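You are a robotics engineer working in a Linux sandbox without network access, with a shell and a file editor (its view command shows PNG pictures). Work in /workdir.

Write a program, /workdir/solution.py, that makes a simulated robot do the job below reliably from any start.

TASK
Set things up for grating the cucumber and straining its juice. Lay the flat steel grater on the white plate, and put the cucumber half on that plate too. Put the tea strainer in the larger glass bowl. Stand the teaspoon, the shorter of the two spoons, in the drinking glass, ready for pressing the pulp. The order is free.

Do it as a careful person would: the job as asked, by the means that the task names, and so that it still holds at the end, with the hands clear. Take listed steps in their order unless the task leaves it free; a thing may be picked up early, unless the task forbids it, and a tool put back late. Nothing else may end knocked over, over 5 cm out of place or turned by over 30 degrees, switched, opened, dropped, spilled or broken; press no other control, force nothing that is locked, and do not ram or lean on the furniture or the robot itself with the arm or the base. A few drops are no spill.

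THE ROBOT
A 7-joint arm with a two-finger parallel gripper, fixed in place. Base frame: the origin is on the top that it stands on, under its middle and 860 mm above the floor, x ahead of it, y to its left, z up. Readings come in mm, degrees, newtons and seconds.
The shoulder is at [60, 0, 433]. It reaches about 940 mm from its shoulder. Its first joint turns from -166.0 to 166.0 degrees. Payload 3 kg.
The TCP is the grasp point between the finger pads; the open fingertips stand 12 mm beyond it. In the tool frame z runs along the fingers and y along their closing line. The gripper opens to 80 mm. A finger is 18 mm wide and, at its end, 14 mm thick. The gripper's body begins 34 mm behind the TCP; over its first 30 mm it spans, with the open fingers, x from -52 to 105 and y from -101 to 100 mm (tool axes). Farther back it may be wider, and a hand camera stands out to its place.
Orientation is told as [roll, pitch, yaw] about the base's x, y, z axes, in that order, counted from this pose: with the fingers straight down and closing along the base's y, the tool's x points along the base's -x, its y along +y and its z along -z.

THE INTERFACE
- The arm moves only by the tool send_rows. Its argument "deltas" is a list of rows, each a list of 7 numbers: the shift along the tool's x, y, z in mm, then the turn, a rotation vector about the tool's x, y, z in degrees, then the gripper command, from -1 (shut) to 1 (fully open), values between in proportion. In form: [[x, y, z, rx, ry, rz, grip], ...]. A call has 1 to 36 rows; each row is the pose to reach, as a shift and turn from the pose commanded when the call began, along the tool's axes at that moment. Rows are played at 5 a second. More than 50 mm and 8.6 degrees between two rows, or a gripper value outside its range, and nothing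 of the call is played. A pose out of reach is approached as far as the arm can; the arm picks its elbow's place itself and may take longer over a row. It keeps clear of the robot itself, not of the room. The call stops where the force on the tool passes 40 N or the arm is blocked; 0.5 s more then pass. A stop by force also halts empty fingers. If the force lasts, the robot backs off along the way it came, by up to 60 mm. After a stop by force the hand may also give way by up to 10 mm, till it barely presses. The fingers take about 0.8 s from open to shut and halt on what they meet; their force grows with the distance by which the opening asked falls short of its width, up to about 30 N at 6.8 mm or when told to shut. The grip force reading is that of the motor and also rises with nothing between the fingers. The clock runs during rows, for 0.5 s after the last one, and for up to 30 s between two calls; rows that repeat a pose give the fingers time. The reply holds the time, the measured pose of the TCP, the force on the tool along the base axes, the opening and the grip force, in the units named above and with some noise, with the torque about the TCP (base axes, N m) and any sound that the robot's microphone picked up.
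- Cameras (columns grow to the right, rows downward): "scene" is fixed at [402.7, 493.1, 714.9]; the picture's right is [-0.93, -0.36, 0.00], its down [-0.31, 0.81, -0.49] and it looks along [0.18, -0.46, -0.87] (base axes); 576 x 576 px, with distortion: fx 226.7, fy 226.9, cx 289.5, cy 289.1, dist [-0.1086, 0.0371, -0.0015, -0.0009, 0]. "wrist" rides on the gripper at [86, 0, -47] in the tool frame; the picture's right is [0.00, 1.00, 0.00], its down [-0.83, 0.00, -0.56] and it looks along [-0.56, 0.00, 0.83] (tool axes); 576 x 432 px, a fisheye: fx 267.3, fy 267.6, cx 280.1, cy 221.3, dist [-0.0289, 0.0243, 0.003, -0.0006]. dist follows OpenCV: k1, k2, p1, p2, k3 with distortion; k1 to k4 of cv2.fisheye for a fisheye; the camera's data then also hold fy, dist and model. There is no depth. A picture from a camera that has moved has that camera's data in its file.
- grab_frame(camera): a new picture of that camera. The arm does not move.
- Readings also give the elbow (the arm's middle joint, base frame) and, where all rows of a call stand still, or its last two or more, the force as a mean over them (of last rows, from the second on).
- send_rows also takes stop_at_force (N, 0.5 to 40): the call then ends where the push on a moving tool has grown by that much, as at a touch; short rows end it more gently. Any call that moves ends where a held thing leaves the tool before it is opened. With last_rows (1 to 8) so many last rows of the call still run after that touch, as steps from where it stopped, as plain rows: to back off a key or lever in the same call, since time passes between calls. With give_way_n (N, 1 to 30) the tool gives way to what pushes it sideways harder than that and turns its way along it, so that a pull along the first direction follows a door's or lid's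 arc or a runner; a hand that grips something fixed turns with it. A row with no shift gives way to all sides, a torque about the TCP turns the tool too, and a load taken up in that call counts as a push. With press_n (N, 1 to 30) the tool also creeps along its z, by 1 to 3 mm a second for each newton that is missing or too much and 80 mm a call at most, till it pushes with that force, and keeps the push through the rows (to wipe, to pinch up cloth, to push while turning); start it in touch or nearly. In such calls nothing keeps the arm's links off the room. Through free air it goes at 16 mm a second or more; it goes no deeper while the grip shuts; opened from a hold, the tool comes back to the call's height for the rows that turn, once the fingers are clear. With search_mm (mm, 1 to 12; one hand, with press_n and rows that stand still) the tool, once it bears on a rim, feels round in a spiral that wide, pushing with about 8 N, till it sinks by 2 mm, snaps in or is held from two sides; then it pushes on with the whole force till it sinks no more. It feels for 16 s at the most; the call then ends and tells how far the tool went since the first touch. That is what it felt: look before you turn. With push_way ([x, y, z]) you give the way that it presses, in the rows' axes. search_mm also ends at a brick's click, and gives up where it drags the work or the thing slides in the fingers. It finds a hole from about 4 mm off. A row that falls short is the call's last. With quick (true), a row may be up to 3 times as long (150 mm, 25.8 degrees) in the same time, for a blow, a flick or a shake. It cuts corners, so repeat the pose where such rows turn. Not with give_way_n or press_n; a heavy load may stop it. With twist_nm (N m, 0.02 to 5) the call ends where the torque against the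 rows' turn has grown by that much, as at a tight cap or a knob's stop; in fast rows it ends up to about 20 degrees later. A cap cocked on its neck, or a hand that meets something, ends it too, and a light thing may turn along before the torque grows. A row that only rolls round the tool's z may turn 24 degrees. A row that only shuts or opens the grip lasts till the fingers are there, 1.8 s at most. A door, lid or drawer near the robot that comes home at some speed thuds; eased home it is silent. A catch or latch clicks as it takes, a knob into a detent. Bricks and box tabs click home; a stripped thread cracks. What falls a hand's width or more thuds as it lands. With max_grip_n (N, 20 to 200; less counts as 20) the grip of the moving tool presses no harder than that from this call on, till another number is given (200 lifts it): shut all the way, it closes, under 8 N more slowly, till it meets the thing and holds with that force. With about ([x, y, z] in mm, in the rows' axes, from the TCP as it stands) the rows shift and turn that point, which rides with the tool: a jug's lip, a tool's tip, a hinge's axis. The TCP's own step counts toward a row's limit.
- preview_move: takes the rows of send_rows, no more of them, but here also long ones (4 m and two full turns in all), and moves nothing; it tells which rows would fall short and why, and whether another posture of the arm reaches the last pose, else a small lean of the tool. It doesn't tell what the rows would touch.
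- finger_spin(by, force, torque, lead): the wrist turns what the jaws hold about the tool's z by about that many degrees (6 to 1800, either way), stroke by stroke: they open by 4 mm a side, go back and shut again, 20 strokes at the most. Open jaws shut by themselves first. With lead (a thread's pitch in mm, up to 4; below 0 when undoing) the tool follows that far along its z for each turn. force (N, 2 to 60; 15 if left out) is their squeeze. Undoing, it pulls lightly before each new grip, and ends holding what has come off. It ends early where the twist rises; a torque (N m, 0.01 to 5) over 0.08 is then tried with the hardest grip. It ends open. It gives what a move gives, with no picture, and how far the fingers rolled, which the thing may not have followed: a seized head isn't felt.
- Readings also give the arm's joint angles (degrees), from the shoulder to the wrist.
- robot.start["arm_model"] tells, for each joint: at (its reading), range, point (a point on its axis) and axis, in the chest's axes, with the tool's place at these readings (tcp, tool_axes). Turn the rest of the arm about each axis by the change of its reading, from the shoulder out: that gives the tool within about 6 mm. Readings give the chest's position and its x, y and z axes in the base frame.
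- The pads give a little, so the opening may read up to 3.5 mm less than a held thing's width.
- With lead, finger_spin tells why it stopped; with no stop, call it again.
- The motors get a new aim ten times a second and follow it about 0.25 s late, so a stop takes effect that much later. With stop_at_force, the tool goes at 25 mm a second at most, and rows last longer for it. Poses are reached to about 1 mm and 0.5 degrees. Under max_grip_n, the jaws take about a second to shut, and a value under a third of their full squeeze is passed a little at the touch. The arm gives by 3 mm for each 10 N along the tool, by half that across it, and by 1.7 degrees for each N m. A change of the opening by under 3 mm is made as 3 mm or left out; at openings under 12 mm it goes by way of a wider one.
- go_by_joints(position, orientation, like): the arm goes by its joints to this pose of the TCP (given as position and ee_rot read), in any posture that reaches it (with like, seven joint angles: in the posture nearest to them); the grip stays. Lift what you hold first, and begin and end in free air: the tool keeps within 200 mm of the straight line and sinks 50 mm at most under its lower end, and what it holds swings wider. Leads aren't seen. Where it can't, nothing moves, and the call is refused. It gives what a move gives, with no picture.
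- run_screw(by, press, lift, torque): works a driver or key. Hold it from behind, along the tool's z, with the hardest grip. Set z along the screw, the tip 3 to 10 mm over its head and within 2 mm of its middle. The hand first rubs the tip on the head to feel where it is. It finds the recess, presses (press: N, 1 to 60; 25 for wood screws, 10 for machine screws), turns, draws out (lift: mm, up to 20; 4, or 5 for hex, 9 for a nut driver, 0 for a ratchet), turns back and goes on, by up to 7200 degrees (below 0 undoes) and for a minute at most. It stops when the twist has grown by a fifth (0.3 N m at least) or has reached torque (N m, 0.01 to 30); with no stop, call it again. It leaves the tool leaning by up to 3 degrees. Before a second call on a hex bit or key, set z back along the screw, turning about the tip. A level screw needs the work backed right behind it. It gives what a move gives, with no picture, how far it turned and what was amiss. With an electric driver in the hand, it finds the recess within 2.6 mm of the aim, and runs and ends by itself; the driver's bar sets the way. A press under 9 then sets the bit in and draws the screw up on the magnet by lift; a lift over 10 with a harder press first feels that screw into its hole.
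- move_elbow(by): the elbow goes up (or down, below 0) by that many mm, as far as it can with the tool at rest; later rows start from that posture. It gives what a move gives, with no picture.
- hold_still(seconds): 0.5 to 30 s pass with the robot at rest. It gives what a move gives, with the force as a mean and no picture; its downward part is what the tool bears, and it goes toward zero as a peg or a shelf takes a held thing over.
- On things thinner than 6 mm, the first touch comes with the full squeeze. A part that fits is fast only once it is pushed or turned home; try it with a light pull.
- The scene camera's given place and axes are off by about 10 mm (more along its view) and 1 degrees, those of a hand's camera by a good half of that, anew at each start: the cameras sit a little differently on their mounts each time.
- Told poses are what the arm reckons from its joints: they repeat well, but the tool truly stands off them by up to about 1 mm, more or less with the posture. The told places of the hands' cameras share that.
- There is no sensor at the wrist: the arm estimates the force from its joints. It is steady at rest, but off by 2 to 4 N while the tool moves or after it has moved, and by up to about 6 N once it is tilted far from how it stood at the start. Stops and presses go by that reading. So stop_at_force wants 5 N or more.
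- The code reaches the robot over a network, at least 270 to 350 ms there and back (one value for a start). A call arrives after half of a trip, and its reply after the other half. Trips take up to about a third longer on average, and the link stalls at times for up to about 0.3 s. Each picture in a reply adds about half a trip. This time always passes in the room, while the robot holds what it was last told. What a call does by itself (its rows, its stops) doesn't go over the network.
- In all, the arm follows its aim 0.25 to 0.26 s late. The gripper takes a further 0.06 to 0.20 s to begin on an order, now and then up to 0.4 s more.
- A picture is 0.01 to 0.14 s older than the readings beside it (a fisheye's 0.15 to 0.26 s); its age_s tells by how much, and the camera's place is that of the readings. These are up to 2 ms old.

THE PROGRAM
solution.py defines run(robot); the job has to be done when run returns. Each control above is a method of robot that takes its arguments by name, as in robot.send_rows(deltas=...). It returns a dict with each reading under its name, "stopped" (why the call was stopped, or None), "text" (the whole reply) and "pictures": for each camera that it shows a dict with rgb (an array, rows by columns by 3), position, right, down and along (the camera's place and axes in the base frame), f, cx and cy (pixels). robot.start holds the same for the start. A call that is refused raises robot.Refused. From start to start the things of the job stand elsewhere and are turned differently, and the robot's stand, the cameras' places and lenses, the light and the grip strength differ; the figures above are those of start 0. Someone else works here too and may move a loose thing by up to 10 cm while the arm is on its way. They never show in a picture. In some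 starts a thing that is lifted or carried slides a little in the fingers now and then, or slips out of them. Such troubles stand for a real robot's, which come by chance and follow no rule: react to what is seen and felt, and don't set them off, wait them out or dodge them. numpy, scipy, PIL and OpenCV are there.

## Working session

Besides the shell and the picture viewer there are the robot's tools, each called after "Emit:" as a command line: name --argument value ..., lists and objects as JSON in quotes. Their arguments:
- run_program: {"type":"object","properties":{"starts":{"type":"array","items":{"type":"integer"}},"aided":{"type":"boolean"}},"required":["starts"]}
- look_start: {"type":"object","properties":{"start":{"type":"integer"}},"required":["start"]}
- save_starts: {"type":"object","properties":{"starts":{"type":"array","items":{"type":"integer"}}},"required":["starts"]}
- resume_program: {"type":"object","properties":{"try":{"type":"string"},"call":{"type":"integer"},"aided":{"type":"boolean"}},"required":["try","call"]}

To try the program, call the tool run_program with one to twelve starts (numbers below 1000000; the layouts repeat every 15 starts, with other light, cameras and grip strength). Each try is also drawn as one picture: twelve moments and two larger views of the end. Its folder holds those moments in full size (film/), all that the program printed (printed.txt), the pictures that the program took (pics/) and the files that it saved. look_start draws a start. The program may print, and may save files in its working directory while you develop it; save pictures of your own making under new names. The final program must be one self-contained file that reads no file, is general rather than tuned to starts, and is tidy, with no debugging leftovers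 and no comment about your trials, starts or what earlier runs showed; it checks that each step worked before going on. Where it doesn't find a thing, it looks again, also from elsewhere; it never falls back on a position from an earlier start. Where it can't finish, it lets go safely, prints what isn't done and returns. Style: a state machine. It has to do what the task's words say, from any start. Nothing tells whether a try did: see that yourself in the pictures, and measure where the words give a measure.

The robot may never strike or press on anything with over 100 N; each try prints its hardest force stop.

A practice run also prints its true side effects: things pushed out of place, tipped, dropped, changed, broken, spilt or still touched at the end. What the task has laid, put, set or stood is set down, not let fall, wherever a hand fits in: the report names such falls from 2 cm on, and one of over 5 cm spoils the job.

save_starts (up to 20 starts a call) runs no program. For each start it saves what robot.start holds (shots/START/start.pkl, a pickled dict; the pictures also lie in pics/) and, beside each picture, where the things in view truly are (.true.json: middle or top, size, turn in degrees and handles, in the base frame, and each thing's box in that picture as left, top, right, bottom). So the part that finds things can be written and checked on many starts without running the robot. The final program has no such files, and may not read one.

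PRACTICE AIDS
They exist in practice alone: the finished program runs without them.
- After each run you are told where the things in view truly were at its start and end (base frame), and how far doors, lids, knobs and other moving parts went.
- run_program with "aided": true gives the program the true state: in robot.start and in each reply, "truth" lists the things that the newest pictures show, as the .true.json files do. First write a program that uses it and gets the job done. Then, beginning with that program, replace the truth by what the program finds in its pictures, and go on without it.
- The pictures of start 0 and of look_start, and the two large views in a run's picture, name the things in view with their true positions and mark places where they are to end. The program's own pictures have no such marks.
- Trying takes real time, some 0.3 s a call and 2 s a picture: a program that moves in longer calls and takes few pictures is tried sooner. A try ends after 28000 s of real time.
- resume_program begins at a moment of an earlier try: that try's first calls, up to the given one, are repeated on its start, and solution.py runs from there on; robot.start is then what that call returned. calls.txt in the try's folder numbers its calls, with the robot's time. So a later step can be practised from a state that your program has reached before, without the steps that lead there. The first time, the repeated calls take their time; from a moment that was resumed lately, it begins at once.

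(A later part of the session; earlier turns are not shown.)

```bash
cd /workdir && wc -l dev/s*.py dev/dev_tail.py && ls runs | tail -20
```

```text
   209 dev/s1_arm.py
   280 dev/s2_space.py
   162 dev/s3_sight.py
   175 dev/s4_things.py
   351 dev/s5_models.py
   191 dev/s6_plan.py
   553 dev/s7_run.py
    12 dev/shape.py
    27 dev/shape2.py
  1922 dev/sol.py
     6 dev/sub.py
    85 dev/dev_tail.py
  3973 total
013_start35
013_start36
013_start37
013_start38
014_start36
015_start36
016_start36
017_start36
018_start36
019_start39
019_start40
019_start41
019_start42
019_start43
020_start38
021_start45
021_start47
021_start48
021_start49
021_start59
```

```bash
cd /workdir/dev && cat s7_run.py
```

```text
# ---------------------------------------------------------------- what the robot knows of the table


def slides(x=0.0, z=0.0, pitch=0.0):
    """Motions of a thing between the pads, in the tool frame. It swings about the fingertips."""
    return frame(np.stack(np.broadcast_arrays(x, 0, z + 6), -1), 0, pitch) @ frame([0, 0, -6])


class Load:
    """The thing in the hand, and its pose in the tool frame."""

    def __init__(self, thing, view):
        self.thing, self.width = thing, view.opening
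        self.hold = self.first_hold = np.linalg.inv(view.tool) @ thing.pose
        self.marks = thing.outline.snapped(thing.pose, view) if thing.outline.kind == "edges" else None
        self.dangles = False        # it has swung so far that its pose is lost

    def cover(self):
        return self.thing.cover(self.hold)

    def swept(self):
        """Balls round all that the thing may take up while it is carried, as it may swing in the fingers."""
        angles = np.arange(-90, 91, 22.5) if self.dangles else np.array([-20, 0, 20])
        return np.vstack([self.thing.cover(hold) for hold in slides(pitch=angles) @ self.hold])

    def follow(self, view):
        """Sees whether the thing has slid or swung between the fingers since it was taken."""
        if self.marks is None or len(self.marks.points) < 20 or self.dangles:
            return
        x, z, pitch = combinations(range(-12, 13, 2), (-2, 0, 2, 4, 7), range(-40, 41, 2))
        holds = np.concatenate([slides(x, z, pitch) @ self.first_hold, [self.hold]])
        *scores, present = self.marks.scores(view.tool @ holds, [view])
        best = np.argmax(scores * (1 - 0.006 * abs(x) - 0.015 * abs(z) - 0.004 * abs(pitch)))
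        self.dangles = max(scores) + self.thing.outline.scores(view.tool @ holds[::7], [view]).max() < 0.35
        note("hold", self, view, present, scores[best], (x[best], z[best], pitch[best]), holds[best])
        if scores[best] > max(0.25, 1.35 * present):
            self.hold = holds[best]


class Scene:
    """Takes pictures, and keeps where the table and the things are and what the hand holds."""

    def __init__(self, arm):
        self.arm, self.things = arm, all_things()
        self.mount, self.table = frame(), None
        self.overview, self.guesses, self.surveys = [], {}, 0
        self.load = self.view = None        # what is in the hand, and the newest picture

    def others(self, *left_out):
        carried = self.load and self.load.thing
        return [thing for thing in self.things.values() if thing.pose is not None and thing not in (carried, *left_out)]

    def space(self, without=None, hollow=(), margin=1.0):
        """The free space as far as it is known, with the hand as it is. The hand may enter the hollow things."""
        if self.table is None:
            return Space([])
        obstacles = [part for thing in self.others(without, *hollow) for part in thing.obstacles()]
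        bowl, glass, bottle = (self.things[name] for name in ("large bowl", "drinking glass", "bottle"))
        gap = -2000 if bowl.pose is None else (np.linalg.inv(self.table) @ bowl.pose)[0, 3]
        height = BOTTLE_HEIGHT if bowl.pose is None or bottle.pose is None else JAR_HEIGHT
        zones = [block(self.table, xs, (BACK_ROW, 400), (-50, height), 3)
                 for xs in ((-3000, gap - 125), (gap + 125, 3000))]
        if not self.overview:
            zones.append(block(self.table, (-750, 750), (-400, 400), (-50, BOTTLE_HEIGHT), 3))
        berths = [post(thing.pose[:3, 3], thing.wall[-1][0] + 70, HANDLE_HEIGHT if thing.filled else thing.wall[-1][1], 0)
                  for thing in (bowl, glass) if thing.pose is not None]
        clutter = ([thing.obstacles()[0] for thing in self.others() if thing.wall] + STAND + table_edges(self.table)
                   + [replace(zone, margin=50) for zone in zones])
        clutter = [replace(region, heights=(-900, 2000)) for region in clutter] + [OVERHEAD]
        return Space(obstacles + furniture(self.table), zones, berths,
                     [Vessel(thing.pose[:3, 3], thing.wall, margin) for thing in hollow],
                     clutter if self.load else [],
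                     self.arm.width, self.load.swept() if self.load else NO_LOAD)

    def space_round(self, thing):
        """The free space for taking a thing, which may lie in or on a vessel."""
        points = thing.cover(thing.pose)[:, :2]
        hollow = [other for other in self.others() if other.wall and len(other.wall) > 1
                  and length(points - other.pose[:2, 3]).min() < other.wall[-1][0]]
        return self.space(thing, hollow, 3.0)

    def picture(self):
        picture = self.arm.robot.grab_frame(camera="wrist")["pictures"]["wrist"]
        self.view = View(picture, self.arm.pose, self.arm.width, self.mount)
        return self.view

    def glance(self):
        """A picture of what lies beyond the load, if there is one."""
        view = self.picture()
        if self.load:
            self.load.follow(view)
            view.hide(self.load.cover())
        return view

    def ensure_hold(self):
        if self.load and self.arm.held_width() < 0.5:
            raise Trouble(f"the {self.load.thing.name} has slipped out")

    def look(self, place, distance, slants, across=None):
        """Views of a place, one for each slant, each from another side."""
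        views, space = [], self.space()
        for slant in slants:
            others = [view.pose for view in views]
            for joints in viewpoints(place, distance, slant, others, space, self.arm.joints, across):
                arrived = self.arm.travel(joints, space)
                self.ensure_hold()
                if arrived:
                    views.append(self.glance())
                    break
        return views

    def look_round(self, ways):
        """Views all round, with the hand drawn in so far that it needs no knowledge of the room."""
        def drawn_in(way):
            return frame(SHOULDER * (1, 1, 0), way) @ frame([340, 0, 320], 0, -10) @ DOWN

        arm, views, space = self.arm, [], Space([])
        now = heading(arm.pose[:3, 3] - SHOULDER)
        arm.glide(shifted(arm.pose, drawn_in(now)[:3, 3] - arm.pose[:3, 3]), step=40)
        for way in sorted(ways, reverse=bool(now > 0)):
            joints, costs = space.best_postures(drawn_in(way)[None], arm.joints)
            if np.isfinite(costs[0]) and arm.travel(joints[0], space):
                views.append(self.picture())
        return views

    def survey(self):
        """Looks over all of the table that is in reach, each time from other places, and finds the things."""
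        offset, slant, views = 110 * (self.surveys % 2), 20 * (self.surveys % 3), []
        self.surveys += 1
        for row, y in enumerate((-270, -30, 200)):
            for x in np.arange(-560, 650, 240)[::-1 if row % 2 else 1] + offset:
                place = apply(self.table, [(x, y, 0)])[0]
                if 230 < length(place) and length(place - SHOULDER * (1, 1, 0)) < 1000:
                    views += self.look(place, 310, [slant])
        if len(views) < 3:
            raise Trouble("the table could not be looked over")
        chart = Chart(views, self.table, TABLE_HALF + 20)
        found = []
        for thing in self.things.values():
            if not thing.placed:
                fits = [fit for fit in thing.search(chart) if not any(thing.clashes(fit[0], other) for other in found)]
                self.guesses[thing] = [pose for pose, score in fits if score >= 0.4 * thing.least]
                if fits and fits[0][1] >= thing.least:
                    thing.pose = fits[0][0]
                    found.append(thing)
        marks = [self.things[name] for name in ("plate", "drinking glass", "grater")]
        marks = [thing for thing in marks if thing.pose is not None]
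        if marks and not self.overview:
            self.mount = true_mount(self.mount, views, marks)
        self.overview = views

    def find(self, thing, slants=(0, 25)):
        """Looks closely where the thing was last seen, then where else it might be. Returns the views that show it."""
        seen = []
        guesses = ([] if thing.pose is None else [thing.pose]) + ([] if self.load else self.guesses.get(thing, []))
        while guesses and len(seen) < 4:
            guess = guesses.pop(0)
            middle = thing.middle(guess)
            if any(length(middle - place) < 50 for place in seen):
                continue
            seen.append(middle)
            views = self.look(middle, thing.view_distance(), slants, None if thing.wall else guess[:3, 0])
            if not views:
                continue
            chart = Chart(views, frame(guess[:3, 3] * (1, 1, 0)), (150, 150))
            pose, score = thing.locate(chart, wide=thing.was_left_near(guess))
            note("find", thing.name, pose, score, len(views))
            if thing.handled and any(thing.clashes(pose, other) for other in self.others(thing)):
                continue
            if length(thing.middle(pose) - middle) >= 50 and score >= 0.5 * thing.least:
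                guesses.insert(0, pose)
            elif thing.is_believed(pose, score):
                thing.pose, thing.seen, thing.lost = pose, score, False
                return views
        thing.lost = True
        return []

    def track(self, thing, share):
        """How the thing has shifted in the newest picture, or None if it's gone.

        It has to show with that share of the score that it had at a close look, and nowhere near much better.
        """
        views, footing = [self.view], thing.footing()
        pose, score = thing.fit(thing.pose, views, span=4.0)
        rival, rival_score = thing.search(Chart(views, footing, (110, 110)), [np.linalg.inv(footing) @ thing.pose], 4)[0]
        note("track", thing.name, pose, score, thing.seen, rival_score, pose_gap(rival, thing.pose)[0])
        if score < max(share * thing.seen, 0.7 * rival_score) or pose_gap(pose, thing.pose)[0] > 15:
            return None
        return pose @ np.linalg.inv(thing.pose)

    def shows(self, thing, tool):
        """Whether the camera sees enough of a thing from that pose of the tool, past what the hand holds."""
        return self.view.share_in_sight(apply(thing.pose, thing.outline.points), tool) > 0.4

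    def unhandiness(self, thing, places, views, caution):
        """For level poses of the thing on the table: grows with the reach and with what lies near.

        What the views show lying there is weighted by the caution.
        """
        reach, outward = thing.outline.reach(), places[:, :3, 3] - SHOULDER * (1, 1, 0)
        ground = (oval((0, 0, 3), reach + 15, 50, kind="busy") + oval((0, 0, 3), reach, 25, count=30)
                  + line([(-reach, 0, 3), (reach, 0, 3)], spacing=10))
        tall = [part for other in self.others(thing) for part in other.obstacles()] + STAND + self.space().zones
        room = clearance(tall, apply(places, [(-40, 0, 70), (0, 0, 70)]), np.zeros(2))
        inside = (TABLE_HALF - abs((np.linalg.inv(self.table) @ places)[:, :2, 3])).min(-1)
        return (caution * ground.scores(places, views) + ((length(outward) - 500) / 150) ** 2
                + (wrap(heading(places[:, :2, 0]) - heading(outward)) / 100) ** 2
                + 4 * np.maximum(0, 1 - room / 130) ** 2 + 20 * np.maximum(0, 1 - inside / 80) ** 2)

    def parking_places(self, thing):
        """Poses on clear table at a handy distance, and their costs."""
        x, y, yaw = combinations(range(-550, 551, 50), range(-280, 121, 50), range(0, 360, 30))
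        places = self.table @ frame(np.column_stack([x, y, 0 * x]), yaw)
        outward = length(places[:, :2, 3] - SHOULDER[:2])
        places = places[(outward > 300) & (outward < HANDY_REACH)]
        costs = self.unhandiness(thing, places, self.overview, 60) + length(places[:, :3, 3] - thing.pose[:3, 3]) / 250
        best = np.argsort(costs)[:200]
        return shifted(places[best] @ thing.rests[0 if thing.pose[2, 2] > 0 else -1], 0.5 * UP), costs[best]


# ---------------------------------------------------------------- the program

class State(Enum):
    ORIENT = auto()         # find the camera's mount and the table
    SURVEY = auto()         # look over the table for all things
    CHOOSE = auto()         # take up the next job that isn't done
    LOCATE = auto()         # look closely at the job's target and thing
    APPROACH = auto()       # plan, and hover over the thing
    DESCEND = auto()        # bring the fingers down to it
    DRAG = auto()           # pull a thing that can't be taken to where it can
    GRASP = auto()
    LIFT = auto()
    SIGHT = auto()          # look at the target past the load
    CARRY = auto()          # bring the load beside its place
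    LOWER = auto()          # bring it close over its place, with an eye on load and target
    PLACE = auto()          # set it down and draw back
    CHECK = auto()          # see whether it lies as asked
    RECOVER = auto()        # get the hand free after a trouble
    LET_GO = auto()         # set down a load that can't be brought anywhere
    REVIEW = auto()         # see whether all still holds
    FINISH = auto()
    END = auto()


class Errand(Enum):
    DELIVER = auto()        # bring the thing to its target
    PARK = auto()           # bring it to a spot on the table where it can be taken better
    DRAG = auto()           # only drag it a little way over the table


MAX_TRIES, MAX_SURVEYS = 12, 6


class Program:
    """The state machine. Each state is the method of its name, which returns the next state."""

    def __init__(self, robot):
        self.arm = Arm(robot)
        self.scene = Scene(self.arm)
        self.jobs = all_jobs(self.scene.things)
        self.job = self.thing = self.target = self.errand = self.move = self.grip = None
        self.sighted = False        # whether the target has been looked at since the thing was taken
        self.snags = 0              # troubles since the thing was taken

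    def run(self):
        state = State.ORIENT
        while state is not State.END:
            note("state", state.name, self)
            try:
                state = getattr(self, state.name.lower())()
            except (Trouble, self.arm.robot.Refused) as trouble:
                print(f"{state.name}: {trouble}")
                state = State.FINISH if state in (State.ORIENT, State.LET_GO) else State.RECOVER

    def take_up(self, job):
        self.job, self.thing, self.target, self.move = job, job.thing, job.target, None

    def places(self, errand):
        if errand is Errand.PARK:
            return self.scene.parking_places(self.thing)
        return self.job.in_target(self.job.places[0]), self.job.places[1]

    def placing_space(self, errand, hold, grip):
        hollow = [self.target] if errand is Errand.DELIVER else []
        return replace(self.scene.space(self.thing, hollow), opening=grip.parted(), load=self.thing.cover(hold))

    def placing(self, errand, places, hold, grip, near):
        """The best move that sets the thing down at one of the places, if held so; or None."""
        dangling = self.scene.load and self.scene.load.dangles
        rise = self.job.rise if errand is Errand.DELIVER else 150 if dangling else 75
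        return place_move(*places, rise, hold, self.placing_space(errand, hold, grip), near)

    def plan(self, errand, grips):
        """The pick that is cheapest together with its placing, as (cost, errand, move, grip)."""
        best, places = (np.inf, errand, None, None), self.places(errand)
        picks = pick_moves(self.thing, grips, places, self.scene.space_round(self.thing), self.arm.joints,
                           self.job.misses)
        for count, (move, grip, least) in enumerate(picks):
            if least + 0.5 > best[0] or count > (80 if best[0] > AWKWARD else 30):
                break
            hold = np.linalg.inv(move.way[-1]) @ grip.turned(self.thing.pose)
            placing = self.placing(errand, places, hold, grip, move.posture)
            if placing is not None and move.cost + placing.cost < best[0]:
                best = move.cost + placing.cost, errand, move, grip
        return best

    def plan_drag(self):
        scene, thing = self.scene, self.thing
        shifts = DRAG_LENGTH * unit(np.arange(0, 360, 20))
        scene.view.hide(thing.cover(np.linalg.inv(scene.view.tool) @ thing.pose) + (0, 0, 0, 8))
        costs = scene.unhandiness(thing, frame(shifts) @ thing.footing(), [scene.view], 25)
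        move = drag_move(thing, shifts, costs, scene.space_round(thing), self.arm.joints)
        return np.inf, Errand.DRAG, move, Grip((0, 0, 0), 0, 0)

    def follow(self, thing, share):
        """Shifts the move along with the thing that it is aimed at; tells whether that is still there."""
        shift = self.scene.track(thing, share)
        if shift is not None:
            thing.pose, self.move.way = shift @ thing.pose, shift @ self.move.way
        return shift is not None

    def release(self):
        arm, scene = self.arm, self.scene
        self.thing.pose, scene.load = arm.pose @ scene.load.hold, None
        arm.set_opening(self.grip.parted())
        arm.play(way_out(arm.told), stop_at_force=2 * TOUCH)

    def orient(self):
        views = []
        for ways in ((-90, -30, 30, 90), (-60, 0, 60), (-120, -15, 120)):
            views += self.scene.look_round(ways)
            mount = find_mount(views) if views else None
            if mount is not None:
                for view in views:
                    view.set_mount(mount)
                table, score = find_table(views)
                note("table", table[:3, 3], heading(table[:2, 0]), score)
                if score > 0.9:
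                    self.scene.mount, self.scene.table = mount, table
                    return State.SURVEY
        raise Trouble("the table was not found")

    def survey(self):
        if self.scene.surveys < MAX_SURVEYS:
            self.scene.survey()
            for thing in [job.thing for job in self.jobs if job.thing.pose is None]:
                self.scene.find(thing)
        return State.CHOOSE

    def choose(self):
        waiting = [job for job in self.jobs if not job.thing.placed and job.tries < MAX_TRIES]
        if not waiting:
            return State.REVIEW
        self.take_up(min(waiting, key=lambda job: job.tries // 6))
        self.job.tries += 1
        return State.LOCATE

    def locate(self):
        job, thing = self.job, self.thing
        self.arm.set_opening(FULL_OPENING)
        views = self.scene.find(self.target)
        if not views:
            print(f"The {self.target.name} is not where it was thought to be.")
            return State.SURVEY
        if not (thing.handled and job.is_shown_met(views)
                or self.scene.find(thing, (0, 25, 25) if thing.handled else (0, 25))):
            print(f"The {thing.name} is not where it was thought to be.")
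            return State.SURVEY
        if not job.is_met_by(thing.pose):
            return State.APPROACH
        self.target.filled = True
        thing.placed = job.checked = job.may_fall or not thing.fallen
        return State.CHOOSE if thing.placed else State.APPROACH

    def approach(self):
        job, thing = self.job, self.thing
        best = self.plan(Errand.DELIVER, [grip for grip in thing.grips if not grip.for_parking])
        if best[0] > AWKWARD * (1 + thing.handled * job.tries / 2):
            best = min(best, self.plan(Errand.PARK, thing.grips), key=lambda plan: plan[0])
        if best[2] is None or len(job.misses) > 2:
            best = min(best, self.plan(Errand.PARK, thing.skewed_grips()), key=lambda plan: plan[0])
        if best[2] is None and not job.is_met_by(thing.pose):
            best = self.plan_drag()
        cost, self.errand, self.move, self.grip = best
        note("plan", cost, self)
        if self.move is None:
            thing.placed = job.is_met_by(thing.pose)
            raise Trouble(f"no way to take the {thing.name}")
        job.misses.append(self.grip)
        if not self.arm.travel(self.move.posture, self.scene.space()):
            raise Trouble(f"no way to the {thing.name}")
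        self.scene.picture()
        if not self.follow(thing, 0.25):
            raise Trouble(f"the {thing.name} has moved")
        return State.DESCEND

    def descend(self):
        arm, scene, move, thing = self.arm, self.scene, self.move, self.thing
        if not (arm.set_opening(self.grip.opening) and arm.glide(move.way[0])
                and arm.glide(move.near_end(), step=10, stop_at_force=TOUCH)):
            raise Trouble(f"the fingers did not get down to the {thing.name}")
        scene.picture()
        if scene.track(thing, 0.15) is None:
            raise Trouble(f"the {thing.name} has moved")
        if arm.glide(shifted(move.way[-1], 5 * UP), step=10, stop_at_force=TOUCH):
            arm.glide(move.way[-1], step=0.8, stop_at_force=0.75 * TOUCH)
        note("down", self)
        if pose_gap(arm.pose, move.way[-1])[0] > 10:
            raise Trouble(f"the fingers did not get down to the {thing.name}")
        thing.handled = True
        for job in self.jobs:
            job.checked = False
        return State.DRAG if self.errand is Errand.DRAG else State.GRASP

    def drag(self):
        arm, start = self.arm, self.arm.pose
        rows = [start] * 8 + list(between(start, shifted(start, self.move.drag), 6))
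        arm.play(rows, press_n=DRAG_PRESS, push_way=(-UP @ start[:3, :3]).tolist())
        note("down", self)
        self.thing.pose = shifted(self.thing.pose, (arm.pose - start)[:3, 3] * (1, 1, 0))
        arm.glide(shifted(arm.pose, 60 * UP))
        return State.CHOOSE

    def grasp(self):
        arm, scene, thing = self.arm, self.scene, self.thing
        arm.play([shifted(arm.pose, 0.2 * UP)])
        arm.set_opening(0, max_grip_n=self.grip.force)
        thing.pose = self.grip.turned(thing.pose)
        width = arm.held_width()
        note("shut", self)
        if not max(0.6 * self.grip.width - 1, 0.5) < width < self.grip.width + 8:
            raise Trouble(f"the fingers missed the {thing.name}")
        scene.load = Load(thing, scene.picture())
        self.job.misses.remove(self.grip)
        self.sighted, self.snags = False, 0
        return State.LIFT

    def lift(self):
        lifted = self.arm.glide(self.move.way[0], step=12)
        self.scene.ensure_hold()
        if not lifted:
            raise Trouble(f"the {self.thing.name} did not come up")
        self.scene.glance()
        return State.CARRY

    def sight(self):
        self.sighted = True
        if not self.scene.find(self.target, [(10, 30, 45)[self.snags % 3]]) and self.snags < 2:
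            raise Trouble(f"the {self.target.name} was not found")
        return State.CARRY

    def carry(self):
        arm, scene, load = self.arm, self.scene, self.scene.load
        if load.dangles or not 0.6 * load.width < arm.width < load.width + 8:
            print(f"The {self.thing.name} has turned in the fingers.")
            self.errand = Errand.PARK
        self.move = self.placing(self.errand, self.places(self.errand), load.hold, self.grip, arm.joints)
        if self.move is None:
            raise Trouble(f"no way to set the {self.thing.name} down")
        if self.errand is Errand.DELIVER:
            self.move = from_aside(self.move, self.target, self.placing_space(self.errand, load.hold, self.grip),
                                   scene.space(), lambda tool: scene.shows(self.target, tool))
            if not (self.sighted or scene.shows(self.target, self.move.way[0])):
                return State.SIGHT
        note("placing", self)
        arrived = arm.travel(self.move.posture, scene.space())
        scene.ensure_hold()
        if not arrived:
            raise Trouble(f"the {self.thing.name} did not get to its place")
        return State.LOWER

    def lower(self):
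        arm, scene, move = self.arm, self.scene, self.move
        planned = scene.load.cover()
        scene.glance()
        if self.errand is Errand.PARK:
            return State.PLACE
        if scene.load.dangles or length(planned - scene.load.cover()).max() > 6 and self.snags < 3:
            print(f"The {self.thing.name} has slid in the fingers.")
            self.snags += 1
            return State.CARRY
        if scene.shows(self.target, arm.pose) and not self.follow(self.target, 0.3) and self.snags < 2:
            raise Trouble(f"the {self.target.name} has moved")
        lowered = arm.glide(*move.way[:-1], step=16) and arm.glide(move.near_end(), step=10, stop_at_force=TOUCH)
        scene.ensure_hold()
        if not lowered:
            raise Trouble(f"the {self.thing.name} did not get down")
        if scene.shows(self.target, arm.pose) and self.snags < 2:
            scene.picture().hide(scene.load.cover())
            if scene.track(self.target, 0.25) is None:
                raise Trouble(f"the {self.target.name} has moved")
        return State.PLACE

    def place(self):
        arm, move = self.arm, self.move
        arm.glide(move.way[-1], step=10, stop_at_force=TOUCH)
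        note("down", self)
        self.scene.ensure_hold()
        if self.errand is Errand.DELIVER and pose_gap(arm.pose, move.way[-1])[0] > 12:
            raise Trouble(f"the {self.thing.name} did not get down")
        self.release()
        self.thing.fallen = False
        return State.CHOOSE if self.errand is Errand.PARK else State.CHECK

    def check(self):
        jobs = [job for job in self.jobs if job is self.job or (job.target is self.target and job.thing.placed)]
        self.target.filled = True
        self.arm.set_opening(FULL_OPENING)
        views = self.scene.find(self.target)
        for job in jobs:
            job.checked, job.thing.placed = True, bool(views) and job.is_shown_met(views)
        return State.CHOOSE

    def recover(self):
        arm, scene, thing = self.arm, self.scene, self.thing
        if scene.load and arm.held_width() < 0.5:
            thing.pose, scene.load = arm.pose @ scene.load.hold, None
            thing.pose, thing.fallen = thing.footing(), True
        if not scene.load and arm.grip < 1:
            arm.set_opening(self.grip.opening)
        if self.move is not None and len(self.move.way_back(arm.pose)):
            arm.glide(*self.move.way_back(arm.pose))
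        if not scene.load:
            return State.CHOOSE
        self.snags += 1
        if self.snags > 3:
            self.errand = Errand.PARK
        return State.LET_GO if self.snags > 6 else State.CARRY if self.errand is Errand.PARK else State.SIGHT

    def let_go(self):
        arm = self.arm
        lowest = apply(arm.pose, np.vstack([self.scene.load.cover()[:, :3], fingertip_corners(arm.width)]))[:, 2].min()
        arm.glide(shifted(arm.told, -lowest * UP), step=10, stop_at_force=TOUCH)
        self.release()
        return State.CHOOSE

    def review(self):
        unchecked = [job for job in self.jobs if job.thing.placed and not job.checked]
        if not unchecked:
            return State.FINISH
        self.take_up(unchecked[0])
        return State.CHECK

    def finish(self):
        for job in self.jobs:
            print("Done:" if job.thing.placed else "Not done:", job.words)
        return State.END


def run(robot):
    Program(robot).run()
```

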